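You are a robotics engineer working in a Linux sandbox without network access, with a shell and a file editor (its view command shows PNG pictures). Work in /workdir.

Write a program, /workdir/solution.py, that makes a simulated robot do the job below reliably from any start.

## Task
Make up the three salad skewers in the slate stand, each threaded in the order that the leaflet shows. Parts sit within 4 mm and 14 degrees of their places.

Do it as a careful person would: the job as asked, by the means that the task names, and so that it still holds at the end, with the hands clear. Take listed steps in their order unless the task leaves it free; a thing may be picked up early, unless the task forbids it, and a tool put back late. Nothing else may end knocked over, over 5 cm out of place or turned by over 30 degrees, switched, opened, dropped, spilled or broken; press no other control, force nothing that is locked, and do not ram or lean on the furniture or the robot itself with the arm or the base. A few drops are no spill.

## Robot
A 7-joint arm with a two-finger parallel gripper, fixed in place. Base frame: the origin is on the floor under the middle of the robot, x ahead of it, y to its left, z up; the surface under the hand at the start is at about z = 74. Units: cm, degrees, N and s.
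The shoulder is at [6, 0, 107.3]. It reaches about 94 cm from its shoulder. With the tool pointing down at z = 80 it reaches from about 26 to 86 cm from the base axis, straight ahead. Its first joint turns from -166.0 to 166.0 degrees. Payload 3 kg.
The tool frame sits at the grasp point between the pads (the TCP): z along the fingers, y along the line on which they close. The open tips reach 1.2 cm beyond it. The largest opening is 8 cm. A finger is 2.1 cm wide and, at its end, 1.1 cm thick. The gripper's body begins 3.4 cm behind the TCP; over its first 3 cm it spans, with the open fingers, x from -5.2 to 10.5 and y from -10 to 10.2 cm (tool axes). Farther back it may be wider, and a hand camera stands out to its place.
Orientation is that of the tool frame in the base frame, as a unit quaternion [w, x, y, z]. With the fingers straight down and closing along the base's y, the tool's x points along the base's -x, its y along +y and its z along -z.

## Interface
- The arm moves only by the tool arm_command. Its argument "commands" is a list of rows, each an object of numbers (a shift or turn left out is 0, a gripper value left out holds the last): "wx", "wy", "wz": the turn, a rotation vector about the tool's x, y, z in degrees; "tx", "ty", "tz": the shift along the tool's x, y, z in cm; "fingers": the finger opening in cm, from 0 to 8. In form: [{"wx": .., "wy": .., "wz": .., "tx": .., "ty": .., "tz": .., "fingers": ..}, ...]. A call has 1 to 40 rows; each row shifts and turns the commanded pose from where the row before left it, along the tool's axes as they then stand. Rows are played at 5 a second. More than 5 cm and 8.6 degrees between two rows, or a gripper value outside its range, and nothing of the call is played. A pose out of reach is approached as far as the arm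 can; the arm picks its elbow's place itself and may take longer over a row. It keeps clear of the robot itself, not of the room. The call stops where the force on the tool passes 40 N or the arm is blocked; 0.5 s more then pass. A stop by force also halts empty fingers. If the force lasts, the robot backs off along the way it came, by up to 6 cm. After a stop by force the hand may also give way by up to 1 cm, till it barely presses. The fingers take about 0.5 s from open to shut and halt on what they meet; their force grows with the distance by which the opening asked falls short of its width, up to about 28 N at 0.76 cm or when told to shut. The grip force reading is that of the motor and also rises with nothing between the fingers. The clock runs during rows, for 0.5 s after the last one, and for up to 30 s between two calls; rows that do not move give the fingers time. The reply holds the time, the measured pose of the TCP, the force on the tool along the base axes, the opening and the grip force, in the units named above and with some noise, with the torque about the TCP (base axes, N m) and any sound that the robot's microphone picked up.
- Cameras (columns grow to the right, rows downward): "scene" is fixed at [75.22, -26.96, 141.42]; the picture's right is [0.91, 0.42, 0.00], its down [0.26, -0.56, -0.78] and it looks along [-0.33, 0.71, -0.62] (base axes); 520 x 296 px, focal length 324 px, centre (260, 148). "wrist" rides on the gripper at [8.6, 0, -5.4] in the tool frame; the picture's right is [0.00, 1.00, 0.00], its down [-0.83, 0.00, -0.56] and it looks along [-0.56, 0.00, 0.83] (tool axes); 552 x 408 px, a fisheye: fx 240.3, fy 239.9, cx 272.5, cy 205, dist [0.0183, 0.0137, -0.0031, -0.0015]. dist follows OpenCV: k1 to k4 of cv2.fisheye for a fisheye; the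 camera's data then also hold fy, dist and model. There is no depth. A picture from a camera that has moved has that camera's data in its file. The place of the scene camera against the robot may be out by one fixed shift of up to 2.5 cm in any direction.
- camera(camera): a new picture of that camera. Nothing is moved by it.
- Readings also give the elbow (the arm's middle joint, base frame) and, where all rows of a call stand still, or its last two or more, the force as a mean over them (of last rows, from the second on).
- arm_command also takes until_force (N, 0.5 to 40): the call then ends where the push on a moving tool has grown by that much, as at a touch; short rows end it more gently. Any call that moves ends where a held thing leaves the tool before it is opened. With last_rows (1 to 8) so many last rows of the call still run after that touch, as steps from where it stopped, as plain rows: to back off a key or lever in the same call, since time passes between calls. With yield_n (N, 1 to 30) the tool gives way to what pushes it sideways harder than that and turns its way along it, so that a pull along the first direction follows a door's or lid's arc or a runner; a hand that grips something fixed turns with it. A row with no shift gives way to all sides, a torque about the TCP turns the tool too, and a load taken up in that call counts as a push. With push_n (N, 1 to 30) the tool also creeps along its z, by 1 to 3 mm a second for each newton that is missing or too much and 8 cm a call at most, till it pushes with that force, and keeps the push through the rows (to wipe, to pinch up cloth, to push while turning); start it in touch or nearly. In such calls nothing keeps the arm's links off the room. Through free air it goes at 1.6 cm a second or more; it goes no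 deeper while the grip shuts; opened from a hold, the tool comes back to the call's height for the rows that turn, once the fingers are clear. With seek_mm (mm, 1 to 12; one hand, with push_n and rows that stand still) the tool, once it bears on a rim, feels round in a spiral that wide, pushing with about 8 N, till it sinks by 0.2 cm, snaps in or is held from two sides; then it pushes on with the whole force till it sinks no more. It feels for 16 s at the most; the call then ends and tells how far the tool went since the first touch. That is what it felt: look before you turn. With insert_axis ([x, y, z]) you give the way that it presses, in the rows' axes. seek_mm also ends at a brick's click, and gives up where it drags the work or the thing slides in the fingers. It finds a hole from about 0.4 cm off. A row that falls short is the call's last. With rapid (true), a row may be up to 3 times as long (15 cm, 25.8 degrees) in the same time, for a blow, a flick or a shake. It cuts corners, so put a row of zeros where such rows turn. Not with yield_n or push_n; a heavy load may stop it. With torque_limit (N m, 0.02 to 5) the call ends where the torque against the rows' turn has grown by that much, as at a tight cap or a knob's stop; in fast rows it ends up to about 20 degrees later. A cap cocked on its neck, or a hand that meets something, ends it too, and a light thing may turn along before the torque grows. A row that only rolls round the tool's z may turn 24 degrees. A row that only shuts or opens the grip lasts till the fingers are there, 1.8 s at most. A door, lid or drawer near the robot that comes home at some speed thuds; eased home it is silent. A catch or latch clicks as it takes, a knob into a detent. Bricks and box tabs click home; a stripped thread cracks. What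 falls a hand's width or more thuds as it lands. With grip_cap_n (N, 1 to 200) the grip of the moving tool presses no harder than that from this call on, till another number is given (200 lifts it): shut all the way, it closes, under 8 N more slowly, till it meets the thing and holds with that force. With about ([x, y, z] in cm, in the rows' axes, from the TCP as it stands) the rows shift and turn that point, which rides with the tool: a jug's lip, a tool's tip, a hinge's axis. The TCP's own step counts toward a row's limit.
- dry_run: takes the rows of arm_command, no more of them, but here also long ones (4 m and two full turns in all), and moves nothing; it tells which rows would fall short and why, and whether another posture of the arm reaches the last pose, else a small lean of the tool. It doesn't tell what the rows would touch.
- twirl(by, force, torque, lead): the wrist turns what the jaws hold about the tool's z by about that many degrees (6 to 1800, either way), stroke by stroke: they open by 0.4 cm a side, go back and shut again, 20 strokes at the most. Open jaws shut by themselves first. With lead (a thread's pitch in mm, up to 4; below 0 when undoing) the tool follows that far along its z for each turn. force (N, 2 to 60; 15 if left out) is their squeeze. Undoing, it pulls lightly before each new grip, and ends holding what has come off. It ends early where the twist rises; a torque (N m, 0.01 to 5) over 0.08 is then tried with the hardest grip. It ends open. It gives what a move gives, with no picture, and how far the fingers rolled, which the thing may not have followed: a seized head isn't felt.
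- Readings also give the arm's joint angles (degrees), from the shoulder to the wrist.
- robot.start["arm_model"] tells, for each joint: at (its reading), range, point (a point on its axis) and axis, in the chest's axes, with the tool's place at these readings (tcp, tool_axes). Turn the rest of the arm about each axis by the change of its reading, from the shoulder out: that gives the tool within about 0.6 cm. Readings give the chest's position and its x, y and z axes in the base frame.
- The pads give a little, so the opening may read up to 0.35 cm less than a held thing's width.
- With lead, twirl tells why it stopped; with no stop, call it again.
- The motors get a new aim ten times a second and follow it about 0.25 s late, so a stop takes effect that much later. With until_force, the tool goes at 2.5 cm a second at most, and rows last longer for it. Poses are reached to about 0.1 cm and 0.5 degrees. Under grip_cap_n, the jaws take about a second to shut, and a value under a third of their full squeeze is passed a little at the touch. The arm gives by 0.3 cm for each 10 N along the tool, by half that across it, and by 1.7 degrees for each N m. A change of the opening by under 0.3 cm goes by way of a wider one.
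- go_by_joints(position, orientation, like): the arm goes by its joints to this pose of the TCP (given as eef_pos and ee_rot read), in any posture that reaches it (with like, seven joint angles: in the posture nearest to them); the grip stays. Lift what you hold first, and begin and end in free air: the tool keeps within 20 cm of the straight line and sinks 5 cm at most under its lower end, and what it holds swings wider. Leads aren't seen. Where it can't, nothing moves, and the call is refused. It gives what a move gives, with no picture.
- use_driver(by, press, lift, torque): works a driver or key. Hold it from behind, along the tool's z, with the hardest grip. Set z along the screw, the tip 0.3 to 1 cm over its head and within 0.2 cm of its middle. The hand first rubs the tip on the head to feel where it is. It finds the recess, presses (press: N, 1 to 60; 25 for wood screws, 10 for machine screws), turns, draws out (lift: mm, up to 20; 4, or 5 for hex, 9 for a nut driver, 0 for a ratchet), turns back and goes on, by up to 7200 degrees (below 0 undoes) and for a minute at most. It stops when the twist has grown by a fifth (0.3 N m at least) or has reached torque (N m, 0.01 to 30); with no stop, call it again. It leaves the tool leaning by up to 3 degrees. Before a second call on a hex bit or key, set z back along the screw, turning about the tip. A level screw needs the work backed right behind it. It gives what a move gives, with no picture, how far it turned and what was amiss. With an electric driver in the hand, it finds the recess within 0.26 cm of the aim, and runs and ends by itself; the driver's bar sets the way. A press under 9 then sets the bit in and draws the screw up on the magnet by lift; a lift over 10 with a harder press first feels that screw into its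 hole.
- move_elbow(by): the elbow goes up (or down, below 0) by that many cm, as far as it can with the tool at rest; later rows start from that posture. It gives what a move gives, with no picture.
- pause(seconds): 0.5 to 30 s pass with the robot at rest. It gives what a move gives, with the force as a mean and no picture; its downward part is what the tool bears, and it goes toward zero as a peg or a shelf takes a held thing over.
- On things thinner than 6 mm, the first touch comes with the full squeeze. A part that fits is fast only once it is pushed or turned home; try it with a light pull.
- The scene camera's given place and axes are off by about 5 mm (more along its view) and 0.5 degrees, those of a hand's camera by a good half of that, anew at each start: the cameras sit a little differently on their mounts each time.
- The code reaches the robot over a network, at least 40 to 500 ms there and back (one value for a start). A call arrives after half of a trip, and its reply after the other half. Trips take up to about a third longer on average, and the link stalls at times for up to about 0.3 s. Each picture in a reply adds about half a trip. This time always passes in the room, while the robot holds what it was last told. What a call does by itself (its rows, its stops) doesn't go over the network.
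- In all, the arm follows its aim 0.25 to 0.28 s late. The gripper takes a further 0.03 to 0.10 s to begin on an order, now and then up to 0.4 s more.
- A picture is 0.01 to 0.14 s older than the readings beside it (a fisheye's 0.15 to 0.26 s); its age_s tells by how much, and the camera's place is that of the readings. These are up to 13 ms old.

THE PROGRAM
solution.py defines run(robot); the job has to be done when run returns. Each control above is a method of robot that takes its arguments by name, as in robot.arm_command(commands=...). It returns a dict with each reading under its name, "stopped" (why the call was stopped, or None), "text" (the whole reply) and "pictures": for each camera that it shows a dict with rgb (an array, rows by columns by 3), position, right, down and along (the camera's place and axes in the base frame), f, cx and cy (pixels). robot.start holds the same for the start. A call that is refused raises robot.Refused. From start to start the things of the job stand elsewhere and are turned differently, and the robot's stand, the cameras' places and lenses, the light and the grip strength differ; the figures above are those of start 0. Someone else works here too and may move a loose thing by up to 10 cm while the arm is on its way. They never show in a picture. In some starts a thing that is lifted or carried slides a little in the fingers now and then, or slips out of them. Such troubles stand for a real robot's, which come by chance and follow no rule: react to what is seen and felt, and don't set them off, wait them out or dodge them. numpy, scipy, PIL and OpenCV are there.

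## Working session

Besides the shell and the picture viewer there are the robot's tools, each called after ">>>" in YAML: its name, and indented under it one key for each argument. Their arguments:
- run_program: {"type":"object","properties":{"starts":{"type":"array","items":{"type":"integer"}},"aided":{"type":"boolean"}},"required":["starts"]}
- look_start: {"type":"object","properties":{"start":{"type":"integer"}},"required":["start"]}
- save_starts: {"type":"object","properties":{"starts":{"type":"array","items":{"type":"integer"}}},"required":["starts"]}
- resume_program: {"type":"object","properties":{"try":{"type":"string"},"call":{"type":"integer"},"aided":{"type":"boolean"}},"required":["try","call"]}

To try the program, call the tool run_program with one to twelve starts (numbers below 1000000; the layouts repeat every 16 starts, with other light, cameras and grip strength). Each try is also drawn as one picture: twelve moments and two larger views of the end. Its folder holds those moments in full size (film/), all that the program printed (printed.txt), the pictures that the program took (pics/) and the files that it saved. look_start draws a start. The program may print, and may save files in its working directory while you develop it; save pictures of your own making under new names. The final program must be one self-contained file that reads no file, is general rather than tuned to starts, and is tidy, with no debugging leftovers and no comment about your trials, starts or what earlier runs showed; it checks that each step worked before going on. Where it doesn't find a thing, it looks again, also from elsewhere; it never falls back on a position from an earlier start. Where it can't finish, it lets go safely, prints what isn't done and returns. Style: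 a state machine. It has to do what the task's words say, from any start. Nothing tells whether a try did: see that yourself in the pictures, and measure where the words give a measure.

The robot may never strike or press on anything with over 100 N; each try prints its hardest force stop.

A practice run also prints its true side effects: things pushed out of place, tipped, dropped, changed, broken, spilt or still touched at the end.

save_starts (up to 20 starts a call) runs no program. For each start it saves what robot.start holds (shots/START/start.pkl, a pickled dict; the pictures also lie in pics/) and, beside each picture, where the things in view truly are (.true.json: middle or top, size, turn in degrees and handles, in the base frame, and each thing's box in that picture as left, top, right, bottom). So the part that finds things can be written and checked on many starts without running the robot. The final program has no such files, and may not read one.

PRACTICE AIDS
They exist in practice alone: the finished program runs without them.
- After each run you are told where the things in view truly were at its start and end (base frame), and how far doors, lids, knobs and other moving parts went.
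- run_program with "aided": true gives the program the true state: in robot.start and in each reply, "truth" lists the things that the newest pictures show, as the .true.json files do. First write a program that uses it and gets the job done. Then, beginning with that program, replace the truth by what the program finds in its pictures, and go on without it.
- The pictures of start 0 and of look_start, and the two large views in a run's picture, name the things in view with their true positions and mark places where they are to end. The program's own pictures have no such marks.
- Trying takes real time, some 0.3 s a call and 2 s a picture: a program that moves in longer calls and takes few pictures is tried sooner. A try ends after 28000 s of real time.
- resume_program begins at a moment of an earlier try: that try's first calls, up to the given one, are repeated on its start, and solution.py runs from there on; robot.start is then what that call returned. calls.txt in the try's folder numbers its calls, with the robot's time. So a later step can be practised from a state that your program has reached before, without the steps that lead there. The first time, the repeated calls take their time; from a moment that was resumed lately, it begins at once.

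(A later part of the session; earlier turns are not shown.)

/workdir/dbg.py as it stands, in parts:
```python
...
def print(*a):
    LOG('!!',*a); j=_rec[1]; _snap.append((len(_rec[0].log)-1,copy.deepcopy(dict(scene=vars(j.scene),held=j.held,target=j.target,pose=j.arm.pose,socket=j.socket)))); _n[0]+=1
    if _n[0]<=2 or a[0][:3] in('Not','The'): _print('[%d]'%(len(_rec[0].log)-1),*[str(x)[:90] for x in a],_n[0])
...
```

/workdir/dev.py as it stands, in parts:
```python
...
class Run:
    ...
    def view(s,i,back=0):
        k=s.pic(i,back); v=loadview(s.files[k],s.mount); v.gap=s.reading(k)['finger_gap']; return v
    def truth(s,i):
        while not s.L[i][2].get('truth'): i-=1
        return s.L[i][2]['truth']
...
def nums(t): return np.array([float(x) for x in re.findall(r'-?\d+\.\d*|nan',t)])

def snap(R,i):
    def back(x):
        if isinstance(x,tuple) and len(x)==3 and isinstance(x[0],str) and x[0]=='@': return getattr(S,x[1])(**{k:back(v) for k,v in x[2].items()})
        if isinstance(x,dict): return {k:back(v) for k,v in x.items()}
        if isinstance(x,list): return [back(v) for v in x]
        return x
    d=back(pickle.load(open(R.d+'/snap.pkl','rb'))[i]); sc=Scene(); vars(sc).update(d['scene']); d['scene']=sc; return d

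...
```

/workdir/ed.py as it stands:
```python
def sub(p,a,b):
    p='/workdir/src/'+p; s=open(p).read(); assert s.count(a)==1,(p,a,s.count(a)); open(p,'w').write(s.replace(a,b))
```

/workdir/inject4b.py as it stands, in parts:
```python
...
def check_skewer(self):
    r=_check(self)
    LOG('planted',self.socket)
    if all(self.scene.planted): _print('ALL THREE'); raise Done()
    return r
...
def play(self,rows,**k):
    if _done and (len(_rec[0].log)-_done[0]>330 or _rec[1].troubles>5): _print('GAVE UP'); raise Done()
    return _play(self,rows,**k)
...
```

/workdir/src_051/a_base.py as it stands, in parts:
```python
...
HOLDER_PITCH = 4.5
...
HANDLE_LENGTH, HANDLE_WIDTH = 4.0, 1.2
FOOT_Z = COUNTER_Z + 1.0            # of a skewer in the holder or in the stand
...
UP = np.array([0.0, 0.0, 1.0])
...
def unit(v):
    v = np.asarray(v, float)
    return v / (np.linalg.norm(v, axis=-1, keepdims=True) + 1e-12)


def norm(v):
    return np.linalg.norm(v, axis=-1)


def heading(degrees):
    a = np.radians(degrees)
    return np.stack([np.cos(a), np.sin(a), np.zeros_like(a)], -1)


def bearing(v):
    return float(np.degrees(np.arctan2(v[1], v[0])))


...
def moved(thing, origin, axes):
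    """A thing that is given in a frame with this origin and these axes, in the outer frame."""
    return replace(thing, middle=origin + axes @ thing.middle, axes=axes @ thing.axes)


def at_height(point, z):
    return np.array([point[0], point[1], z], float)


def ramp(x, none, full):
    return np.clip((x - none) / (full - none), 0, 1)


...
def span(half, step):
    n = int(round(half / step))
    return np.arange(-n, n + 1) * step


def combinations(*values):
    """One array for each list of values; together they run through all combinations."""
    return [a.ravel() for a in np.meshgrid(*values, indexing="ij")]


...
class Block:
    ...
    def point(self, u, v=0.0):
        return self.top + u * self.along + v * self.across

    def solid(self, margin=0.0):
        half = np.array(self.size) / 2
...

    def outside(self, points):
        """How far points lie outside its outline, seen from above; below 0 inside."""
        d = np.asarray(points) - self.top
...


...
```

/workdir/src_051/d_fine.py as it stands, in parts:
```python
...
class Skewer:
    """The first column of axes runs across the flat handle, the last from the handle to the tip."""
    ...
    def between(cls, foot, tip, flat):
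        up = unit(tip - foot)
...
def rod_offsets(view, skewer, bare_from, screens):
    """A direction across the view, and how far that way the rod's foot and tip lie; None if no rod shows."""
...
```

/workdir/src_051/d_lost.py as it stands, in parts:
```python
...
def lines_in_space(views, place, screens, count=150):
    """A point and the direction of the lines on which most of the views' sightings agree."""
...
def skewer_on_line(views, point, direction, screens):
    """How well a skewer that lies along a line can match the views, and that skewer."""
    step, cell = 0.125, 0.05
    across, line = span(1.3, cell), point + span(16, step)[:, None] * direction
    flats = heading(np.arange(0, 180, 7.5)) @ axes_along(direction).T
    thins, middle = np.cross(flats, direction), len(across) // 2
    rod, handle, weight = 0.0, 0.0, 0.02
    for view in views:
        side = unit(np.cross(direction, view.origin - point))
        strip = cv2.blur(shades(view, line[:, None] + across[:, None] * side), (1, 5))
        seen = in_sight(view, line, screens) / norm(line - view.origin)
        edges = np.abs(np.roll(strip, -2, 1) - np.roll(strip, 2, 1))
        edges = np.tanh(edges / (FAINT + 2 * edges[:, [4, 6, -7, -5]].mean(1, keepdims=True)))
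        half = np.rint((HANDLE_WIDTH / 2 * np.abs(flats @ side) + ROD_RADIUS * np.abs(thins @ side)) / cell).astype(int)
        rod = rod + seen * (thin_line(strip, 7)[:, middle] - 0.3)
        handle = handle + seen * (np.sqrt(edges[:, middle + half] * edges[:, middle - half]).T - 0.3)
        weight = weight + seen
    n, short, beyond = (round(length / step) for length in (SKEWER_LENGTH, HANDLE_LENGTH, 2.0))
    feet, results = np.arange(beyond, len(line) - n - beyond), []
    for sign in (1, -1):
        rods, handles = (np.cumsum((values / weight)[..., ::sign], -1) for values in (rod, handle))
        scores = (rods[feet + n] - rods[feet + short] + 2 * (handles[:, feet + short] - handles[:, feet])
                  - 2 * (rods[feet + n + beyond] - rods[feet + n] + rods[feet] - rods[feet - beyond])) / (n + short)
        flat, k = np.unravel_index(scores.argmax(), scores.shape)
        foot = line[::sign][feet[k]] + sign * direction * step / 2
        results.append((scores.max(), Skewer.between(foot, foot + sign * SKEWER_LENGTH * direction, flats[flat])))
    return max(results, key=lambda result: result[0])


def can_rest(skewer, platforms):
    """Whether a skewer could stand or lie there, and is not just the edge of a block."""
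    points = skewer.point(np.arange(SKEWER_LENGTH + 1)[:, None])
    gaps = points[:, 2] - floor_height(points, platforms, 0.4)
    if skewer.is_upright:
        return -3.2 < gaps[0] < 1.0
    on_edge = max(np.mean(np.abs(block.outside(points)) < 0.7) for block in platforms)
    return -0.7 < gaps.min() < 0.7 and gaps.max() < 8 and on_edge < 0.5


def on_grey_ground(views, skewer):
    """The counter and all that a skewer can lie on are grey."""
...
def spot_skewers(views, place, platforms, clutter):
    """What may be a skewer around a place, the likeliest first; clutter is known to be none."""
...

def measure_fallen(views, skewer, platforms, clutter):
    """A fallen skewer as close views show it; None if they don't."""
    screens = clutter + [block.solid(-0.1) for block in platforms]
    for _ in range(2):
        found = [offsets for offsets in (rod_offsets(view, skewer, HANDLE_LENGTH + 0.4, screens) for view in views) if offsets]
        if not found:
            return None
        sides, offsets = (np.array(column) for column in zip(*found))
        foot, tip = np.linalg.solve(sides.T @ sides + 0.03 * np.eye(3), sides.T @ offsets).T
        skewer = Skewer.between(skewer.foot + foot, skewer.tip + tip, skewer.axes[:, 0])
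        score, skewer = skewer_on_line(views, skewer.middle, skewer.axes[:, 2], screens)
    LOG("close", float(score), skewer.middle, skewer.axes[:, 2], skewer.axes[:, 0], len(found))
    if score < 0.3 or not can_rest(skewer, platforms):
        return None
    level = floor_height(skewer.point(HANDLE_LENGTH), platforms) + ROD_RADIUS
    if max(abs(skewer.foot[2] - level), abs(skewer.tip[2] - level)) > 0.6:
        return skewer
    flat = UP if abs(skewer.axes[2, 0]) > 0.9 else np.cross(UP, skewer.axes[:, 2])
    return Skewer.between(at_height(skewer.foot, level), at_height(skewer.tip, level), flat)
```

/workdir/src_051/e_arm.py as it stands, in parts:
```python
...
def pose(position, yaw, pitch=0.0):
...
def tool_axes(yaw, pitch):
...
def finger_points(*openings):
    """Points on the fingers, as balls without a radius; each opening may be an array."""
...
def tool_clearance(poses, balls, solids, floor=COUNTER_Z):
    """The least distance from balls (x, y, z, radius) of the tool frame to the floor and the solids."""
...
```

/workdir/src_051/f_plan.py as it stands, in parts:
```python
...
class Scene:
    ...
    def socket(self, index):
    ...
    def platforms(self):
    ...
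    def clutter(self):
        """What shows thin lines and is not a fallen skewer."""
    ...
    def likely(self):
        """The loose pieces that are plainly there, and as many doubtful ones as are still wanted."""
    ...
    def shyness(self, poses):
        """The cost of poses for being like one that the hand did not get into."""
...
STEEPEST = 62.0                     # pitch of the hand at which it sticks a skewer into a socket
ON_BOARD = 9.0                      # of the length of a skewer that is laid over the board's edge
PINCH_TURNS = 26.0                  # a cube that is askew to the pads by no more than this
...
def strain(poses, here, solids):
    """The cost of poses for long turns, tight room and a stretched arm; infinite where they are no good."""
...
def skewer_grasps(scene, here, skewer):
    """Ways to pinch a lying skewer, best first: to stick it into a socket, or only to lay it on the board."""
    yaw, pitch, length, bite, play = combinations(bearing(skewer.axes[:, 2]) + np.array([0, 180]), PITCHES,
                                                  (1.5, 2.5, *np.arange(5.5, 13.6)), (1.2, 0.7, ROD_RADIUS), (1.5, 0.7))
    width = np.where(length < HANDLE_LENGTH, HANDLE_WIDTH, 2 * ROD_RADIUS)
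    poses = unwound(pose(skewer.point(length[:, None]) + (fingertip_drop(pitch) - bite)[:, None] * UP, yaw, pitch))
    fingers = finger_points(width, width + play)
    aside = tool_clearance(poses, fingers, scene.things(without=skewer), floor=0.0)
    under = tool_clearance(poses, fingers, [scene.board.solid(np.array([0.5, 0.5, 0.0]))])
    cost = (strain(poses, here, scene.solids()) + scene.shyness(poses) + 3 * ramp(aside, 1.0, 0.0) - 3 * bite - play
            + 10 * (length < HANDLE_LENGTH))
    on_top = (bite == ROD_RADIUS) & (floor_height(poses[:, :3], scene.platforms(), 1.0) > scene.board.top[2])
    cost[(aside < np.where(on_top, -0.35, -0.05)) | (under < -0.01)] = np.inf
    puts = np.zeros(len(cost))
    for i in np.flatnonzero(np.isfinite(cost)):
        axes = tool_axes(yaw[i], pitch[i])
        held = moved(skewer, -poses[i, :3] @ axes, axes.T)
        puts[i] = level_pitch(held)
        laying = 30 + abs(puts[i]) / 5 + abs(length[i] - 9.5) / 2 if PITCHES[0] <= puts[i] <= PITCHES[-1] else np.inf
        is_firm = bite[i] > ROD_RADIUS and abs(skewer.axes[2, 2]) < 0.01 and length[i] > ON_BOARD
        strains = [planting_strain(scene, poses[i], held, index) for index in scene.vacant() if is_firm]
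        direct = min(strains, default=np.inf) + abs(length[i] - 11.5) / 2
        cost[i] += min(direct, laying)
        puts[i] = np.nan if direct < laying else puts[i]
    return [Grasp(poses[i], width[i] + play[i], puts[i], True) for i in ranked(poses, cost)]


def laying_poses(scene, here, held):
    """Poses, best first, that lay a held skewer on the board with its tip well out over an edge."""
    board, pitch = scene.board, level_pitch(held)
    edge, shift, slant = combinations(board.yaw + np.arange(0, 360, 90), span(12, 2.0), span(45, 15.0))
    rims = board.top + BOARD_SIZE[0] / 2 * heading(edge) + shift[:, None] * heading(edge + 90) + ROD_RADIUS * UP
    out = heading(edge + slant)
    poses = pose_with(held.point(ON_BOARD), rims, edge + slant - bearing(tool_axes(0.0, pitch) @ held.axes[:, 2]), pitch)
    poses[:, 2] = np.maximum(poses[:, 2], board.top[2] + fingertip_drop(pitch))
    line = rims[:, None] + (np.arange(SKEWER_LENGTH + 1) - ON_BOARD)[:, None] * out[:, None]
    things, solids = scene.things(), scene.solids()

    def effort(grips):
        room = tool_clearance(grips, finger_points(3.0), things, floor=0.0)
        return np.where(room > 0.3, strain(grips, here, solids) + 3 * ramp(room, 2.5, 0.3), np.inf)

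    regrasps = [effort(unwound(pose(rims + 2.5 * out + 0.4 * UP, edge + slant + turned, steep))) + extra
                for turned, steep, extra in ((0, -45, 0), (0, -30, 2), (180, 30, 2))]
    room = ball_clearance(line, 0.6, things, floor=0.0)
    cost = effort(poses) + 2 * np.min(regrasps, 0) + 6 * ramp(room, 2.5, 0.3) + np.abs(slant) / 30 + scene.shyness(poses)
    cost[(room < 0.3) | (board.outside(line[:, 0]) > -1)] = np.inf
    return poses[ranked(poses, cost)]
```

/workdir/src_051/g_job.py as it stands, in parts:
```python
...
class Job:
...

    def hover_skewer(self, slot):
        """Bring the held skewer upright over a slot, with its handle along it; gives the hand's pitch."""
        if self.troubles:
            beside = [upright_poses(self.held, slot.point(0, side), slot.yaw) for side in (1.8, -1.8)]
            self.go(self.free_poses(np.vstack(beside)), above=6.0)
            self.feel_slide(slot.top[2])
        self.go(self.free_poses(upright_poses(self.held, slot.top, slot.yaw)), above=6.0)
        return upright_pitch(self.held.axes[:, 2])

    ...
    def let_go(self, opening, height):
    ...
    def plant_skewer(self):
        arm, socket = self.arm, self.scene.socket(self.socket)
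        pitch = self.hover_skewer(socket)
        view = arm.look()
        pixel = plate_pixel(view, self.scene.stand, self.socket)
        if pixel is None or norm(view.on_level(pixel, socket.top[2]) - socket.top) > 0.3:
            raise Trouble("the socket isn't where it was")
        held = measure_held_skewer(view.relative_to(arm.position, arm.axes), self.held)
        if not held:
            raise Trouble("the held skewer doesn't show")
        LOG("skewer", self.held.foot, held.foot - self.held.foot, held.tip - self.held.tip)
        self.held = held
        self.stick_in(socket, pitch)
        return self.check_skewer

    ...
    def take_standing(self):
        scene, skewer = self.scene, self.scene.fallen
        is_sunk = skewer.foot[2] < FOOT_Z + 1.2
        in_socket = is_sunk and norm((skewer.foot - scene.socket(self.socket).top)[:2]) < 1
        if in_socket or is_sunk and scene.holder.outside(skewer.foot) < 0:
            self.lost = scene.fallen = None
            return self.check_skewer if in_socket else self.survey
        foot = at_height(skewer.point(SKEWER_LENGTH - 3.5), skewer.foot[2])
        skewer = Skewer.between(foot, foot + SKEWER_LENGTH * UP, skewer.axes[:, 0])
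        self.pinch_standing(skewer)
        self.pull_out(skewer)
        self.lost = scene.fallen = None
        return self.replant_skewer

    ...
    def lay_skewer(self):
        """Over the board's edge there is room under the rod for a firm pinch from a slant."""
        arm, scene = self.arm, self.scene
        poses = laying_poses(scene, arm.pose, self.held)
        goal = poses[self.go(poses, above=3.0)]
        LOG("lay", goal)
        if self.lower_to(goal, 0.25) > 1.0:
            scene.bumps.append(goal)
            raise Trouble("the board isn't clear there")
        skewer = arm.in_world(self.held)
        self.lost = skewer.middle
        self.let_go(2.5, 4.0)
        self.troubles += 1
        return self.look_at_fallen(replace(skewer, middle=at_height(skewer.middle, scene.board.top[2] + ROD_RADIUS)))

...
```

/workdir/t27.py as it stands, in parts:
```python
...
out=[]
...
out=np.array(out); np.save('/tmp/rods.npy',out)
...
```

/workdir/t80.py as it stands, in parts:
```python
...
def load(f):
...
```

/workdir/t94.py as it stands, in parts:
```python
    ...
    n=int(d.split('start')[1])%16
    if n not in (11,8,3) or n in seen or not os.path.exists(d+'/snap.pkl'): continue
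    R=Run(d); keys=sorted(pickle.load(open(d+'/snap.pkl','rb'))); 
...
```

```bash
cd /workdir; cat > t98.py <<'E'
from dev import *
cases=[]
for d in sorted(glob.glob('runs/05[01]_*')):
    R=Run(d); prev=''
    for j,(i,l) in enumerate(R.lines):
        if l.startswith('close'):
            q=nums(l); T=[t for t in R.truth(i) if t['name']=='steel skewer']
            t=min(T,key=lambda t:norm(np.array(t['centre'])-q[1:4])) if T else None
            before=[x for _,x in R.lines[:j] if x[:4] in('lay ','ring')][-1]
            print(d[-3:],i,before[:3],'%.2f'%q[0],q[1:4],'dir %4.0f dz %5.2f flatz %4.2f'%(bearing(q[4:7]),q[6],abs(q[9])),'|',t and (t['centre'],t['yaw'],t['tilt'],t['foot_top_z']))
E
python3 t98.py
```

```text
576 95 rin 0.57 [19.77 52.95 74.19] dir  -68 dz  0.00 flatz 0.93 | ([19.5, 53.5, 74.1], 22.0, 90, [74.0, 74.3])
576 121 lay 0.41 [66.35 22.35 75.41] dir  -45 dz -0.04 flatz 0.57 | ([66.0, 22.6, 75.3], 45.0, 90, [75.2, 75.5])
577 90 rin 0.08 [ 2.73 72.43 76.68] dir -112 dz  0.98 flatz 0.19 | ([9.7, 68.8, 74.1], 47.0, 90, [74.0, 74.3])
577 99 rin 0.25 [ 6.38 57.61 73.96] dir  135 dz -0.02 flatz 0.82 | ([9.7, 68.8, 74.1], 47.0, 90, [74.0, 74.3])
578 99 rin 0.64 [13.34 54.56 76.43] dir -126 dz -0.33 flatz 0.31 | ([13.5, 54.7, 76.5], -40.0, 109, [73.8, 79.3])
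578 122 lay 0.50 [61.98 24.83 75.22] dir  -45 dz  0.01 flatz 0.04 | ([61.7, 25.0, 75.3], 45.0, 90, [75.2, 75.5])
579 123 rin 0.30 [21.78 79.76 73.37] dir  -79 dz -0.03 flatz 0.94 | ([21.8, 79.4, 74.1], -170.0, 90, [74.0, 74.3])
579 141 rin 0.43 [21.97 79.29 73.96] dir  100 dz -0.01 flatz 0.97 | ([21.8, 79.4, 74.1], -170.0, 90, [74.0, 74.3])
579 166 lay 0.52 [53.06 21.19 75.32] dir  -45 dz -0.01 flatz 0.30 | ([52.3, 22.0, 75.3], 45.0, 90, [75.2, 75.5])
580 91 rin 0.52 [13.18 68.14 76.29] dir   36 dz -0.31 flatz 0.20 | ([13.0, 67.9, 76.4], 126.0, 109, [73.9, 79.0])
580 113 lay 0.56 [50.47 26.69 75.36] dir  -45 dz -0.00 flatz 0.17 | ([49.8, 27.3, 75.3], 45.0, 90, [75.2, 75.5])
581 95 rin 0.47 [15.46 69.48 74.03] dir   -4 dz -0.05 flatz 0.37 | ([14.4, 69.5, 74.1], -94.0, 90, [74.0, 74.3])
581 157 rin 0.45 [14.86 68.51 74.02] dir    5 dz  0.01 flatz 0.01 | ([14.5, 68.4, 74.1], -85.0, 90, [74.0, 74.3])
581 180 lay 0.56 [61.55 31.52 75.38] dir  -45 dz -0.03 flatz 0.30 | ([61.2, 31.7, 75.3], -135.0, 90, [75.2, 75.5])
582 154 rin 0.58 [19.19 72.5  74.06] dir   -6 dz  0.00 flatz 0.11 | ([19.0, 72.5, 74.1], 84.0, 90, [74.0, 74.3])
582 175 lay 0.58 [40.06 18.99 75.29] dir  -45 dz -0.00 flatz 0.35 | ([40.0, 19.1, 75.3], 45.0, 90, [75.2, 75.5])
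583 179 rin 0.41 [44.95 27.13 82.79] dir  180 dz  1.00 flatz 0.00 | ([45.0, 27.0, 82.5], 90.0, 0, [75.0, 90.0])
584 97 rin 0.43 [10.52 58.8  84.12] dir   -0 dz  1.00 flatz 0.02 | ([10.2, 59.0, 82.5], 41.0, 0, [75.0, 90.0])
588 124 rin 0.67 [24.54 42.79 76.23] dir -109 dz -0.30 flatz 0.35 | ([24.7, 42.9, 76.4], -22.0, 108, [73.8, 78.9])
588 144 lay 0.51 [56.82 13.11 75.12] dir  -45 dz -0.00 flatz 0.09 | ([56.6, 13.4, 75.3], 45.0, 90, [75.2, 75.5])
589 96 rin 0.53 [22.98 64.38 75.96] dir  -37 dz -0.28 flatz 0.04 | ([22.7, 64.6, 76.1], 53.0, 106, [73.9, 78.3])
589 120 lay 0.51 [61.88 22.23 75.36] dir  -75 dz -0.00 flatz 0.02 | ([61.3, 24.3, 75.3], 15.0, 90, [75.2, 75.5])
590 87 rin 0.44 [56.98 50.15 73.81] dir  -22 dz -0.02 flatz 0.58 | ([56.8, 50.1, 74.1], 68.0, 90, [74.0, 74.3])
590 112 lay 0.56 [ 49.66 -11.08  75.18] dir  -89 dz  0.01 flatz 0.15 | ([49.7, -10.9, 75.3], 0.0, 90, [75.2, 75.5])
590 147 rin 0.63 [48.45 -8.06 75.21] dir  -74 dz -0.00 flatz 0.36 | ([48.4, -7.8, 75.3], 16.0, 90, [75.2, 75.5])
592 97 rin 0.56 [22.58 59.16 77.64] dir  -10 dz -0.00 flatz 0.23 | ([22.5, 59.2, 77.5], 80.0, 90, [77.4, 77.7])
592 118 lay 0.52 [66.32 22.15 75.22] dir  -44 dz  0.01 flatz 0.68 | ([66.1, 22.4, 75.3], 46.0, 90, [75.2, 75.5])
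592 154 rin 0.65 [66.28 21.97 75.29] dir  -45 dz -0.01 flatz 0.09 | ([66.2, 22.1, 75.3], 45.0, 90, [75.2, 75.5])
593 91 rin 0.64 [19.23 74.38 77.52] dir   27 dz -0.01 flatz 0.16 | ([18.9, 74.2, 77.5], 116.0, 90, [77.4, 77.7])
593 113 lay 0.51 [49.74 24.88 75.29] dir  -45 dz -0.01 flatz 0.09 | ([48.4, 26.1, 75.3], 45.0, 90, [75.2, 75.5])
594 98 rin 0.54 [23.99 63.96 76.33] dir   48 dz -0.33 flatz 0.38 | ([23.8, 63.8, 76.5], -39.0, 109, [73.8, 79.2])
594 119 lay 0.22 [61.22 22.7  74.61] dir  135 dz  0.02 flatz 0.98 | ([60.3, 23.6, 75.3], -135.0, 90, [75.2, 75.5])
594 147 rin 0.61 [60.62 23.28 75.25] dir  -45 dz -0.01 flatz 0.17 | ([60.3, 23.6, 75.3], -135.0, 90, [75.2, 75.5])
595 88 rin 0.65 [11.64 65.69 74.14] dir  -70 dz -0.01 flatz 0.29 | ([11.6, 65.8, 74.1], 21.0, 90, [74.0, 74.3])
595 111 lay 0.19 [52.04 22.12 74.68] dir  135 dz -0.04 flatz 1.00 | ([52.0, 22.4, 75.3], 45.0, 90, [75.2, 75.5])
595 145 rin 0.66 [52.02 22.33 75.31] dir  -45 dz -0.01 flatz 0.34 | ([52.0, 22.4, 75.3], 45.0, 90, [75.2, 75.5])
595 180 rin 0.15 [61.16 28.2  74.02] dir   44 dz  0.02 flatz 0.96 | ([52.0, 22.4, 75.3], 45.0, 90, [75.2, 75.5])
595 191 rin 0.42 [51.04 12.94 73.87] dir  135 dz -0.00 flatz 0.82 | ([52.0, 22.4, 75.3], 45.0, 90, [75.2, 75.5])
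595 269 rin 0.61 [51.97 22.38 75.27] dir  -45 dz -0.00 flatz 0.30 | ([52.0, 22.4, 75.3], 45.0, 90, [75.2, 75.5])
596 152 rin 0.51 [22.32 62.13 75.68] dir   26 dz -0.27 flatz 0.25 | ([22.0, 62.1, 76.0], 118.0, 105, [73.8, 78.1])
596 173 lay 0.52 [49.98 27.32 75.2 ] dir  -45 dz  0.00 flatz 0.58 | ([49.8, 27.5, 75.3], 45.0, 90, [75.2, 75.5])
597 91 rin 0.52 [ 2.3  60.93 74.08] dir -148 dz -0.01 flatz 0.36 | ([2.4, 61.0, 74.1], 123.0, 90, [74.0, 74.3])
597 116 lay 0.51 [61.86 31.44 75.37] dir  -45 dz -0.01 flatz 0.30 | ([61.4, 31.7, 75.3], -135.0, 90, [75.2, 75.5])
598 139 rin 0.13 [ 5.14 69.41 70.43] dir   87 dz -0.98 flatz 0.20 | ([8.2, 65.8, 80.4], 48.0, 33, [74.0, 86.9])
598 165 rin 0.11 [ 5.14 67.86 78.9 ] dir   94 dz -0.96 flatz 0.26 | ([8.2, 65.8, 80.4], 48.0, 33, [74.0, 86.9])
598 283 rin 0.24 [ 5.15 67.41 79.2 ] dir -100 dz  0.97 flatz 0.23 | ([8.2, 65.8, 80.4], 48.0, 33, [74.0, 86.9])
598 350 rin 0.14 [ 5.16 69.01 73.23] dir   85 dz -0.97 flatz 0.22 | ([8.2, 65.8, 80.4], 48.0, 33, [74.0, 86.9])
598 376 rin 0.15 [ 4.92 68.43 76.  ] dir  -79 dz  0.99 flatz 0.03 | ([8.2, 65.8, 80.4], 48.0, 33, [74.0, 86.9])
599 89 rin 0.65 [51.82 41.06 77.58] dir  -20 dz  0.00 flatz 0.35 | ([51.7, 41.2, 77.5], 70.0, 90, [77.4, 77.7])
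600 131 rin 0.51 [19.27 53.26 78.85] dir  -62 dz  0.34 flatz 0.10 | ([19.2, 53.4, 78.8], 30.0, 70, [76.0, 81.5])
600 153 lay 0.51 [65.39 22.08 75.26] dir  -29 dz -0.02 flatz 0.68 | ([65.0, 22.2, 75.3], 61.0, 90, [75.2, 75.5])
601 95 rin 0.65 [21.65 54.94 77.51] dir -109 dz -0.01 flatz 0.36 | ([21.8, 55.1, 77.5], -19.0, 90, [77.4, 77.7])
601 117 lay 0.51 [72.43 27.79 75.24] dir  -59 dz -0.01 flatz 0.58 | ([72.3, 28.1, 75.3], 30.0, 90, [75.2, 75.5])
602 128 rin 0.46 [23.49 61.94 77.77] dir  132 dz -0.07 flatz 0.99 | ([23.6, 61.8, 77.8], -47.0, 93, [76.8, 78.8])
602 153 lay 0.22 [71.83 19.56 74.23] dir  -47 dz -0.06 flatz 0.98 | ([65.9, 26.0, 75.5], 133.0, 95, [74.2, 76.7])
602 180 rin 0.58 [65.93 26.02 75.43] dir  -48 dz -0.09 flatz 0.99 | ([65.9, 26.0, 75.5], 133.0, 95, [74.2, 76.7])
602 206 lay 0.23 [66.49 25.   74.52] dir  133 dz  0.04 flatz 0.98 | ([65.7, 25.9, 75.5], 132.0, 95, [74.2, 76.7])
602 278 rin 0.51 [66.61 24.99 75.3 ] dir  -50 dz -0.06 flatz 0.94 | ([65.7, 25.9, 75.5], 132.0, 95, [74.2, 76.7])
602 317 lay 0.54 [63.32 25.5  75.55] dir  133 dz  0.10 flatz 0.98 | ([63.4, 25.4, 75.6], 132.0, 94, [74.4, 76.7])
602 343 lay 0.49 [65.65 25.99 75.64] dir  132 dz  0.13 flatz 0.99 | ([65.5, 26.0, 75.6], 132.0, 82, [74.0, 77.3])
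602 370 lay 0.46 [65.87 25.67 75.39] dir  -48 dz -0.04 flatz 1.00 | ([65.7, 25.7, 75.5], 132.0, 95, [74.2, 76.7])
603 169 rin 0.50 [ 4.35 78.61 75.69] dir  170 dz -0.26 flatz 0.09 | ([4.5, 78.5, 75.9], 80.0, 105, [73.9, 78.0])
603 192 lay 0.32 [71.21 33.53 75.06] dir  -59 dz -0.01 flatz 0.09 | ([70.8, 34.0, 75.3], -150.0, 90, [75.2, 75.5])
603 239 lay 0.60 [70.14 35.17 75.3 ] dir  -60 dz -0.02 flatz 0.30 | ([69.7, 35.7, 75.3], -151.0, 90, [75.2, 75.5])
603 264 lay 0.57 [56.36 22.98 75.26] dir  -90 dz -0.00 flatz 0.01 | ([56.3, 23.2, 75.3], 180.0, 90, [75.2, 75.5])
```

```bash
cd /workdir; cat > t99c.py <<'E'
from dev import *
cases=[]
for d in sorted(glob.glob('runs/05[01]_*')):
    R=Run(d); keys=sorted(pickle.load(open(d+'/snap.pkl','rb')))
    for j,(i,l) in enumerate(R.lines):
        if l.startswith('close'):
            q=nums(l); T=[t for t in R.truth(i) if t['name']=='steel skewer']
            t=min(T,key=lambda t:norm(np.array(t['centre'])-q[1:4])); c=np.array(t['centre'],float)
            if d[-3:] in('577','598') or norm(c-q[1:4])>9: continue
            kind=[x for _,x in R.lines[:j] if x[:4] in('lay ','ring')][-1][:3]
            dirn=q[4:7].copy()
            if (d[-3:],i) in(('579',123),('594',119),('595',111),('602',206),('602',317),('602',343)): dirn*=-1
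            if kind=='lay':
                dirn=unit(at_height(dirn,0)); g=at_height(c,75.35)+.8*dirn+.15*np.cross(UP,dirn); gd=dirn
            else:
                C=[nums(x) for _,x in R.lines[:j] if x.startswith('candidate')]; last=[k for k,(_,x) in enumerate(R.lines[:j]) if x.startswith('ring')][-1]
                C=[nums(x) for _,x in R.lines[last:j] if x.startswith('candidate')]; b=min(C,key=lambda v:norm(v[1:4]-c)); g,gd=b[1:4],b[4:7]
            cases.append(dict(d=d,i=i,kind=kind,c=c,dir=unit(dirn),g=g,gd=unit(gd),key=[k for k in keys if k<=i][-1],t=t))
pickle.dump(cases,open('/tmp/cases.pkl','wb')); print(len(cases))
E
python3 t99c.py
cat > t99.py <<'E'
from dev import *
S.LOG=lambda *a:last.append(a)
import time
cases=pickle.load(open('/tmp/cases.pkl','rb')); out=[]; errs=[]; t0=time.time()
for c in cases:
    R=Run(c['d']); sc=snap(R,c['key'])['scene']; V=[R.view(c['i'],b) for b in range(3)]; last=[]
    g=Skewer.between(c['g']-7.5*c['gd'],c['g']+7.5*c['gd'],np.cross(UP,c['gd'])+[1e-3,0,0])
    s=measure_fallen(V,g,sc.platforms(),sc.clutter())
    name='%s/%d%s'%(c['d'][-3:],c['i'],c['kind'][0])
    if not s: out.append(name+' NONE'); continue
    e=s.middle-c['c']; al=e@c['dir']; lat=norm(e-al*c['dir']); flip=s.axes[:,2]@c['dir']<0; errs.append((al,lat,last[-1][1]))
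    if abs(al)>.7 or lat>.25 or flip or abs(s.axes[2,0])>.9: out.append('%s s%.2f al%.1f lat%.2f%s%s'%(name,last[-1][1],al,lat,' FLIP'*int(flip),' EDGE'*int(abs(s.axes[2,0])>.9)))
print('; '.join(out)); e=np.array(errs); print(len(e),'mean',e.mean(0),'rms',np.sqrt((e**2).mean(0)),'min score',np.sort(e[:,2])[:5],time.time()-t0)
E
python3 t99.py
```

```text
56
576/95r s0.57 al0.6 lat0.07 EDGE; 579/141r s0.38 al0.6 lat0.66; 579/166l s0.51 al1.2 lat0.06; 581/95r s0.47 al1.1 lat0.12; 584/97r s0.43 al1.5 lat0.34; 588/144l s0.44 al3.7 lat0.06 EDGE; 589/120l s0.51 al3.7 lat0.05 EDGE; 593/113l s0.51 al1.8 lat0.08; 595/111l s0.52 al1.5 lat0.07; 596/152r s0.50 al0.4 lat0.25; 602/128r s0.46 al0.2 lat0.02 EDGE; 602/153l NONE; 602/180r s0.58 al0.1 lat0.08 EDGE; 602/206l s0.47 al0.1 lat0.36 EDGE; 602/278r s0.51 al1.4 lat0.15 EDGE; 602/317l s0.57 al0.1 lat0.09 FLIP EDGE; 602/343l s0.50 al0.1 lat0.11 FLIP EDGE; 602/370l s0.50 al0.2 lat0.18 EDGE; 603/192l NONE
54 mean [0.51 0.11 0.54] rms [0.9  0.15 0.54] min score [0.38 0.41 0.43 0.44 0.44] 22.961071729660034
```

```bash
cd /workdir; python3 - <<'E'
from ed import sub
sub('d_lost.py','''        scores = (rods[feet + n] - rods[feet + short] + 2 * (handles[:, feet + short] - handles[:, feet])
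                  - 2 * (rods[feet + n + beyond] - rods[feet + n] + rods[feet] - rods[feet - beyond])) / (n + short)
''','''        scores = (rods[feet + n] - rods[feet + short] + 2 * (handles[:, feet + short] - handles[:, feet])
                  - W[0] * (rods[feet + n + beyond] - rods[feet + n]) - 2 * (rods[feet] - rods[feet - beyond])
                  - W[1] * (handles[:, feet] - handles[:, feet - beyond])) / (n + short) - W[2] * np.abs(flats[:, 2:])
''')
sub('d_lost.py','''FAINT =''','''W=[2,0,0]
FAINT =''')
E
sed -i 's/^cases=pickle/S.W[:]=map(float,sys.argv[1:4]); print(S.W)\ncases=pickle/' t99.py
(for w in "0.5 0 0" "0.5 1 0.05" "1 2 0.05"; do OMP_NUM_THREADS=1 python3 t99.py $w; done > /tmp/a.txt) & sleep 3; for w in "0 1 0.05" "1 1 0.05" "0.5 2 0.1"; do OMP_NUM_THREADS=1 python3 t99.py $w; done; wait; cat /tmp/a.txt
```

```text
[0.0, 1.0, 0.05]
581/95r s0.40 al0.9 lat0.11; 583/179r NONE; 584/97r s0.39 al2.2 lat0.34; 596/152r s0.49 al-0.4 lat0.26; 602/128r s0.42 al0.3 lat0.18 FLIP; 602/153l s0.40 al-0.2 lat0.47; 602/180r s0.53 al-0.2 lat0.07 EDGE; 602/206l NONE; 602/278r s0.44 al1.7 lat0.12; 602/317l s0.51 al0.6 lat0.02 FLIP EDGE; 602/343l s0.50 al0.7 lat0.11 FLIP; 602/370l s0.46 al-0.4 lat0.14 EDGE
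54 mean [-0.04  0.1   0.52] rms [0.49 0.12 0.53] min score [0.38 0.39 0.4  0.4  0.41] 27.200125455856323
[1.0, 1.0, 0.05]
581/95r s0.41 al1.1 lat0.12; 584/97r s0.40 al2.2 lat0.34; 594/119l NONE; 596/152r s0.48 al0.3 lat0.25; 602/128r s0.42 al0.1 lat0.18 FLIP; 602/153l NONE; 602/180r s0.53 al0.0 lat0.08 EDGE; 602/206l NONE; 602/278r s0.46 al1.2 lat0.16; 602/317l s0.49 al0.3 lat0.05 FLIP EDGE; 602/343l s0.49 al0.4 lat0.10 FLIP; 603/192l NONE
52 mean [0.14 0.1  0.52] rms [0.42 0.11 0.52] min score [0.39 0.4  0.4  0.4  0.41] 26.845123767852783
[0.5, 2.0, 0.1]
581/95r s0.39 al1.3 lat0.13; 583/179r NONE; 584/97r s0.39 al2.2 lat0.34; 596/152r s0.49 al-0.4 lat0.26; 602/128r s0.39 al0.1 lat0.19 FLIP; 602/153l s0.37 al-0.1 lat0.52; 602/206l NONE; 602/278r s0.44 al1.2 lat0.28; 602/317l NONE; 602/343l s0.50 al0.7 lat0.11 FLIP
53 mean [-0.05  0.11  0.52] rms [0.47 0.13 0.53] min score [0.37 0.38 0.39 0.39 0.39] 27.94198775291443
[0.5, 0.0, 0.0]
576/95r s0.54 al0.6 lat0.07 EDGE; 579/141r s0.43 al-0.2 lat0.15 EDGE; 581/95r s0.44 al1.1 lat0.12; 584/97r s0.40 al2.2 lat0.34; 588/144l s0.43 al3.7 lat0.06 EDGE; 589/120l s0.49 al2.3 lat0.05; 594/119l NONE; 596/152r s0.49 al0.3 lat0.25; 602/128r s0.44 al-0.2 lat0.03 EDGE; 602/153l s0.42 al0.9 lat0.56 FLIP EDGE; 602/180r s0.57 al0.0 lat0.08 EDGE; 602/206l s0.46 al0.4 lat0.39 FLIP EDGE; 602/317l s0.57 al0.3 lat0.06 FLIP EDGE; 602/343l s0.50 al0.4 lat0.10 FLIP EDGE; 602/370l s0.50 al-0.2 lat0.15 EDGE; 603/192l NONE
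54 mean [0.3  0.11 0.53] rms [0.73 0.14 0.53] min score [0.39 0.4  0.41 0.42 0.43] 28.098459243774414
[0.5, 1.0, 0.05]
581/95r s0.41 al0.9 lat0.11; 584/97r s0.39 al2.2 lat0.34; 594/119l NONE; 596/152r s0.48 al-0.4 lat0.26; 602/128r s0.42 al0.1 lat0.18 FLIP; 602/153l NONE; 602/180r s0.53 al-0.1 lat0.08 EDGE; 602/206l NONE; 602/278r s0.45 al1.7 lat0.12; 602/317l s0.50 al0.6 lat0.02 FLIP EDGE; 602/343l s0.49 al0.6 lat0.11 FLIP; 602/370l s0.45 al-0.3 lat0.15 EDGE
53 mean [0.05 0.09 0.52] rms [0.46 0.11 0.52] min score [0.39 0.39 0.39 0.41 0.41] 25.10036277770996
[1.0, 2.0, 0.05]
581/95r s0.40 al0.9 lat0.11; 583/179r NONE; 584/97r s0.40 al2.2 lat0.34; 588/144l s0.35 al4.8 lat0.09 EDGE; 594/119l NONE; 596/152r s0.39 al0.4 lat0.24 FLIP; 602/128r s0.43 al0.1 lat0.18 FLIP; 602/153l NONE; 602/180r s0.54 al-0.1 lat0.08 EDGE; 602/206l NONE; 602/278r s0.47 al1.2 lat0.28; 602/317l s0.51 al0.2 lat0.03 FLIP EDGE; 602/343l s0.50 al0.4 lat0.10 FLIP
52 mean [0.14 0.1  0.52] rms [0.79 0.12 0.53] min score [0.35 0.39 0.39 0.4  0.4 ] 27.267990350723267
```

```bash
cd /workdir; cat > t100.py <<'E'
from dev import *
for d in sorted(glob.glob('runs/04[89]_*')):
    R=Run(d); T=[(i,t) for i,l in enumerate(R.L) for t in l[2].get('truth') or [] if t['name']=='steel skewer']
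    i0=[i for i,l in R.lines if l.startswith('INJECT')]
    if not i0: continue
    seen={(tuple(t['centre']),t['tilt']) for i,t in T if i0[0]<i<i0[0]+25}; print(d[-3:],[s for s in seen if s[0][2]!=82.5])
E
python3 t100.py; cat t91.py
```

```text
576 [((25.4, 65.6, 74.1), 90)]
577 [((31.6, 52.2, 77.1), 105)]
578 [((4.8, 71.0, 76.7), 111)]
579 [((10.8, 65.6, 74.1), 90)]
581 [((22.0, 46.1, 76.5), 109)]
582 []
583 [((49.6, 47.9, 74.1), 90)]
584 []
585 [((37.5, 59.1, 74.1), 90)]
587 [((21.9, 66.6, 84.9), 0)]
589 []
590 [((54.7, 36.7, 84.9), 0)]
576 [((28.6, 62.3, 77.5), 90)]
577 [((5.9, 65.7, 74.1), 90)]
578 [((12.3, 63.6, 77.5), 90)]
579 [((18.3, 72.6, 74.1), 90)]
581 [((13.3, 67.1, 77.2), 66)]
583 [((52.2, 48.0, 74.1), 90)]
585 [((28.8, 65.6, 74.1), 90)]
586 [((17.2, 72.4, 77.3), 68)]
from t90 import *
import dev
def one(c):
    d,i,place,j,q=c; R,sc,views,close=setup(c); log=[]
    S.LOG=lambda *a:log.append(' '.join('%.2f'%x if isinstance(x,float) else str(x) for x in a))
    t0=time.time(); F=spot_skewers(views,place,sc.platforms(),sc.clutter())
    txt='%s %d t %.0f truth %s'%(d[-3:],i,time.time()-t0,q); T=None
    for s,l in list(zip(F,log))[:4]:
        txt+='\n   '+l+(' <<<' if norm(s.middle-q[:3])<1.5 else '')
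        if norm(s.middle-q[:3])<1.5: T=s
    if T:
        m=measure_fallen(close,T,sc.platforms(),sc.clutter()); txt+='\n     '+log[-1]+' -> %s'%(m and (m.middle-q[:3],m.axes[:,2]-q[3:]),)
    return txt
if __name__=='__main__':
    with Pool(2) as p:
        for t in p.map(one,cases()): print(t)
```

```bash
cd /workdir; python3 - <<'E'
from ed import sub
sub('d_lost.py','''        scores = (rods[feet + n] - rods[feet + short] + 2 * (handles[:, feet + short] - handles[:, feet])
                  - W[0] * (rods[feet + n + beyond] - rods[feet + n]) - 2 * (rods[feet] - rods[feet - beyond])
                  - W[1] * (handles[:, feet] - handles[:, feet - beyond])) / (n + short) - W[2] * np.abs(flats[:, 2:])
''','''        within = rods[feet + n] - rods[feet + short] + 2 * (handles[:, feet + short] - handles[:, feet])
        before = 2 * (rods[feet] - rods[feet - beyond]) + handles[:, feet] - handles[:, feet - beyond]
        after = (rods[feet + n + beyond] - rods[feet + n]) / 2      # its mirror image in the counter may go on there
        scores = (within - before - after) / (n + short) - 0.05 * np.abs(flats[:, 2:])
''')
sub('d_lost.py','''W=[2,0,0]
''','')
sub('d_lost.py','''def measure_fallen(views, skewer, platforms, clutter):
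    """A fallen skewer as close views show it; None if they don't."""
    screens = clutter + [block.solid(-0.1) for block in platforms]
    for _ in range(2):
        found = [offsets for offsets in (rod_offsets(view, skewer, HANDLE_LENGTH + 0.4, screens) for view in views) if offsets]
        if not found:
            return None
        sides, offsets = (np.array(column) for column in zip(*found))
        foot, tip = np.linalg.solve(sides.T @ sides + 0.03 * np.eye(3), sides.T @ offsets).T
        skewer = Skewer.between(skewer.foot + foot, skewer.tip + tip, skewer.axes[:, 0])
        score, skewer = skewer_on_line(views, skewer.middle, skewer.axes[:, 2], screens)
    LOG("close", float(score), skewer.middle, skewer.axes[:, 2], skewer.axes[:, 0], len(found))
''','''def refit_fallen(views, skewer, screens):
    """The score and the place of a skewer that is moved onto the rod as all views show it, or all but one."""
    found = [offsets for offsets in (rod_offsets(view, skewer, HANDLE_LENGTH + 0.4, screens) for view in views) if offsets]
    fits = [skewer_on_line(views, skewer.middle, skewer.axes[:, 2], screens)]
    for count in range(max(len(found) - 1, 1), len(found) + 1):
        for trusted in itertools.combinations(found, count):
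            sides, offsets = (np.array(column) for column in zip(*trusted))
            foot, tip = np.linalg.solve(sides.T @ sides + 0.03 * np.eye(3), sides.T @ offsets).T
            score, fit = skewer_on_line(views, skewer.middle + (foot + tip) / 2,
                                        unit(skewer.tip + tip - skewer.foot - foot), screens)
            fits.append((score + 0.02 * count, fit))
    return max(fits, key=lambda fit: fit[0])


def measure_fallen(views, skewer, platforms, clutter):
    """A fallen skewer as close views show it; None if they don't."""
    for _ in range(2):
        score, skewer = refit_fallen(views, skewer, clutter + [block.solid(-0.1) for block in platforms])
    LOG("close", float(score), skewer.middle, skewer.axes[:, 2], skewer.axes[:, 0])
''')
sub('d_lost.py','''    if score < 0.3 or not can_rest''','''    if score < 0.36 or not can_rest''')
sub('f_plan.py','''ON_BOARD = 9.0 ''','''ON_BOARD = 8.0 ''')
sub('f_plan.py','''np.arange(5.5, 13.6)''','''np.arange(5.5, 12.6)''')
sub('f_plan.py','''length[i] > ON_BOARD''','''length[i] > ON_BOARD + 1''')
sub('f_plan.py','''span(12, 2.0), span(45, 15.0))''','''span(12, 2.0), span(45, 15.0))''')
sub('f_plan.py','''rims + 2.5 * out + 0.4 * UP''','''rims + 3.5 * out + 0.4 * UP''')
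sub('f_plan.py','''+ np.abs(slant) / 30 + scene.shyness(poses)''','''+ (slant / 25) ** 2 + scene.shyness(poses)''')
sub('g_job.py','''    def hover_skewer(self, slot):
        """Bring the held skewer upright over a slot, with its handle along it; gives the hand's pitch."""
        if self.troubles:''','''    def hover_skewer(self, slot, may_have_slid=True):
        """Bring the held skewer upright over a slot, with its handle along it; gives the hand's pitch."""
        if may_have_slid:''')
sub('g_job.py','''        pitch = self.hover_skewer(socket)
''','''        pitch = self.hover_skewer(socket, self.troubles > 0)
''')
sub('g_job.py','''        is_sunk = skewer.foot[2] < FOOT_Z + 1.2
        in_socket = is_sunk and norm((skewer.foot - scene.socket(self.socket).top)[:2]) < 1
        if in_socket or is_sunk and scene.holder.outside(skewer.foot) < 0:
''','''        in_socket = norm(skewer.foot - at_height(scene.socket(self.socket).top, FOOT_Z)) < 1.3
        if in_socket or any(norm((skewer.middle - scene.holder.point(k * HOLDER_PITCH))[:2]) < 0.6 for k in (-1, 0, 1)):
''')
E
sed -i 's/^S.W\[:\].*//' t99.py; sed -i 's/if n not in (11,8,3) or n in seen/if n not in (11,1,3,7) or n in seen/' t94.py; (OMP_NUM_THREADS=1 python3 t94.py > /tmp/a.txt &) ; sleep 2; OMP_NUM_THREADS=1 python3 t99.py; sleep 25; cat /tmp/a.txt
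```

```text
581/95r s0.53 al0.8 lat0.11; 584/97r s0.46 al2.0 lat0.05; 602/128r s0.48 al0.1 lat0.18 FLIP; 602/180r s0.59 al-0.1 lat0.08 EDGE; 602/206l s0.52 al0.3 lat0.16 FLIP EDGE; 602/317l s0.51 al0.1 lat0.30 FLIP EDGE; 602/343l s0.57 al0.4 lat0.17 FLIP; 602/370l s0.51 al-0.3 lat0.15 EDGE
56 mean [0.   0.1  0.58] rms [0.35 0.11 0.58] min score [0.45 0.45 0.46 0.48 0.49] 33.28204584121704
```

```bash
cd /workdir; sleep 20; cat /tmp/a.txt; cat > t101.py <<'E'
from dev import *
from multiprocessing import Pool
def cases():
    out=[]
    for d in sorted(glob.glob('runs/05[01]_*')):
        R=Run(d); keys=sorted(pickle.load(open(d+'/snap.pkl','rb')))
        for i,l in [(i,l) for i,l in R.lines if l.startswith('ring')][:3 if d[-3:] in('595',) else 1]:
            out.append((d,i,nums(l),[k for k in keys if k<=i][-1]))
    return out
def one(c):
    d,i,place,key=c; R=Run(d); sc=snap(R,key)['scene']; log=[]; S.LOG=lambda *a:log.append(a[1])
    known=[s for s in sc.spare+sc.planted if s]
    T=[np.array(t['centre']) for t in R.truth(i) if t['name']=='steel skewer' and all(norm(np.array(t['centre'])-s.middle)>1 for s in known)]
    F=spot_skewers([R.view(i,b) for b in range(5)],place,sc.platforms(),sc.clutter())
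    return d[-3:]+' '+' '.join('%.2f%s'%(s,'*' if any(norm(f.middle-t)<2.5 for t in T) else '') for s,f in list(zip(log,F))[:4])
if __name__=='__main__':
    with Pool(2) as p: print(' | '.join(p.map(one,cases()[::2],1)))
E
time OMP_NUM_THREADS=1 python3 t101.py; cat /tmp/a.txt
```

```text
3 p-45 put nan L11.5 [99.  7.  6.] | p-45 put nan L11.5 [8. 6.] | p-45 put nan L11.5 [7.] 25s
11 no lay | no lay | no lay 2s
1 p-50 put nan L11.5 [99.  8.  5.] | p-50 put nan L11.5 [8. 5.] | p-50 put nan L12.5 [7.] 27s
7 p-40 put nan L11.5 [6. 6. 6.] | p-40 put nan L11.5 [7. 6.] | p-35 put nan L12.5 [7.] 18s
576 0.41* | 578 0.50* 0.20 0.16 0.17 | 580 0.48* 0.22 0.23 0.16 | 582 0.39* 0.34 0.35 0.21 | 584 0.40* | 589 0.44* 0.38 0.16 0.25 | 592 0.49* 0.17 | 594 0.17* 0.18 0.17 | 595 0.52* 0.36 0.20 | 596 0.32* 0.17 | 598  | 600 0.50* | 602 0.40* 0.21
3 p-45 put nan L11.5 [99.  7.  6.] | p-45 put nan L11.5 [8. 6.] | p-45 put nan L11.5 [7.] 25s
11 no lay | no lay | no lay 2s
1 p-50 put nan L11.5 [99.  8.  5.] | p-50 put nan L11.5 [8. 5.] | p-50 put nan L12.5 [7.] 27s
7 p-40 put nan L11.5 [6. 6. 6.] | p-40 put nan L11.5 [7. 6.] | p-35 put nan L12.5 [7.] 18s
real	3m5.367s
user	5m34.694s
sys	0m9.792s
```

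```bash
cd /workdir; python3 - <<'E'
from ed import sub
sub('f_plan.py','''        room = tool_clearance(grips, finger_points(3.0), things, floor=0.0)
        return np.where(room > 0.3, strain(grips, here, solids) + 3 * ramp(room, 2.5, 0.3), np.inf)''','''        room = tool_clearance(grips, finger_points(2.0), things, floor=0.0)
        return np.where(room > 0.1, strain(grips, here, solids) + 3 * ramp(room, 2.5, 0.1), np.inf)''')
sub('g_job.py','''        self.let_go(2.5, 4.0)
        self.troubles += 1''','''        self.let_go(2.0, 4.0)
        self.troubles += 1''')
E
cat > t102.py <<'E'
from dev import *
R=Run('051_start603'); sc=snap(R,142)['scene']; print([(p.name[:3],p.middle.round(1)) for p in sc.likely()])
for p0 in (-45,-20,0,10):
    ax=tool_axes(0.,p0); s=Skewer.between(np.array([-9.5,0,-1.3]),np.array([5.5,0,-1.3]),heading(90)); held=moved(s,np.zeros(3),ax.T); sc.fallen=None
    P=laying_poses(sc,pose(at_height(sc.stand.top,85),sc.stand.yaw+90),held); print(p0,len(P),P[:2])
    if len(P) and p0==0:
        p=P[0]; s=moved(held,p[:3],tool_axes(*p[3:])); s=Skewer.between(at_height(s.foot,75.35),at_height(s.tip,75.35),s.axes[:,0]); sc.fallen=s
        g=skewer_grasps(sc,p,s)[0]; print(g,(g.pose[:3]-s.foot)@s.axes[:,2])
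R=Run('051_start594'); sc=snap(R,72)['scene']; V=[R.view(89,b) for b in range(5)]; place=np.array([19.1,58.42,74])
screens=sc.clutter()+[b.solid(-.1) for b in sc.platforms()]
M=sorted([skewer_on_line(V,*l,screens) for l in lines_in_space(V,place,sc.clutter())],key=lambda m:-m[0])
for s,k in M[:6]: print(s,k.middle,k.axes[:,2],can_rest(k,sc.platforms()),on_grey_ground(V,k),k.foot,k.tip)
E
python3 t102.py; sed -i 's/(11,1,3,7)/(11,)/' t94.py; python3 t94.py
```

```text
[('tom', array([50.4, 59.6, 75. ])), ('car', array([60.2, 54.5, 76.2])), ('car', array([67.6, 30.1, 76.2])), ('tom', array([51.4, 39.6, 76.2])), ('cuc', array([44.1, 58.5, 75. ])), ('car', array([59.7, 16.1, 75. ])), ('tom', array([68.2, 20.4, 75. ])), ('che', array([60.4, 27.1, 76.2])), ('oli', array([75.2, 33.9, 75. ])), ('oli', array([55.1, 32. , 76.2])), ('che', array([51.3, 48.5, 76.2])), ('oli', array([78.4, 44.1, 75. ])), ('che', array([53.8, 52.4, 76.2])), ('cuc', array([62.7, 43.2, 76.2])), ('cuc', array([49.8, 28.5, 76.2]))]
-45 2 [[ 72.35  31.08  76.79 -60.18 -45.  ]
 [ 61.31  20.04  76.79 -45.18 -45.  ]]
-20 3 [[ 72.35  31.08  76.69 -60.18 -20.  ]
 [ 61.31  20.04  76.69 -45.18 -20.  ]]
0 3 [[ 72.35  31.08  76.65 -60.18   0.  ]
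 [ 61.31  20.04  76.65 -45.18   0.  ]]
Grasp(pose=array([ 72.35,  31.08,  76.24, -60.18, -45.  ]), opening=np.float64(1.8), put_pitch=np.float64(nan), square=True) 9.49999999999873
10 3 [[ 72.35  31.08  76.65 -60.18  10.  ]
 [ 61.31  20.04  76.65 -45.18  10.  ]]
0.39897013140818055 [23.96 64.09 76.01] [ 0.63  0.69 -0.36] False True [19.25 58.92 78.73] [28.68 69.25 73.3 ]
0.37032129998609387 [14.01 69.25 74.29] [0.98 0.21 0.  ] False True [ 6.67 67.7  74.29] [21.35 70.81 74.29]
0.3616402956863465 [13.47 69.51 73.85] [0.98 0.21 0.  ] False True [ 6.14 67.95 73.85] [20.81 71.06 73.85]
0.3580063894016275 [24.63 64.13 88.82] [-0.57  0.27 -0.77] False True [28.91 62.1  94.63] [20.35 66.17 83.01]
0.333953810797923 [24.55 64.54 76.09] [ 0.6   0.68 -0.41] False True [20.05 59.41 79.19] [29.05 69.68 72.99]
0.3232146682325527 [24.02 64.12 75.77] [ 0.63  0.7  -0.34] False True [19.28 58.89 78.31] [28.76 69.34 73.22]
11 p-45 put nan L10.5 [99. 99. 14.] | p-45 put nan L10.5 [99. 14.] | p-45 put nan L10.5 [14.] 18s
```

```bash
cd /workdir; python3 - <<'E'
from ed import sub
sub('d_lost.py','''return -0.7 < gaps.min() < 0.7''','''return -1.1 < gaps.min() < 0.7''')
E
sed -i "s/    if all(self.scene.planted): _print('ALL THREE'); raise Done()/    if _done and self.lost is None: _print('PLANTED'); raise Done()/; s/>330 or _rec\[1\].troubles>5/>240 or _rec[1].troubles>5/" inject4b.py; sh mk.sh dbg.py inject4.py inject4b.py; python3 -c "import solution"
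```

```text
(no output)
```

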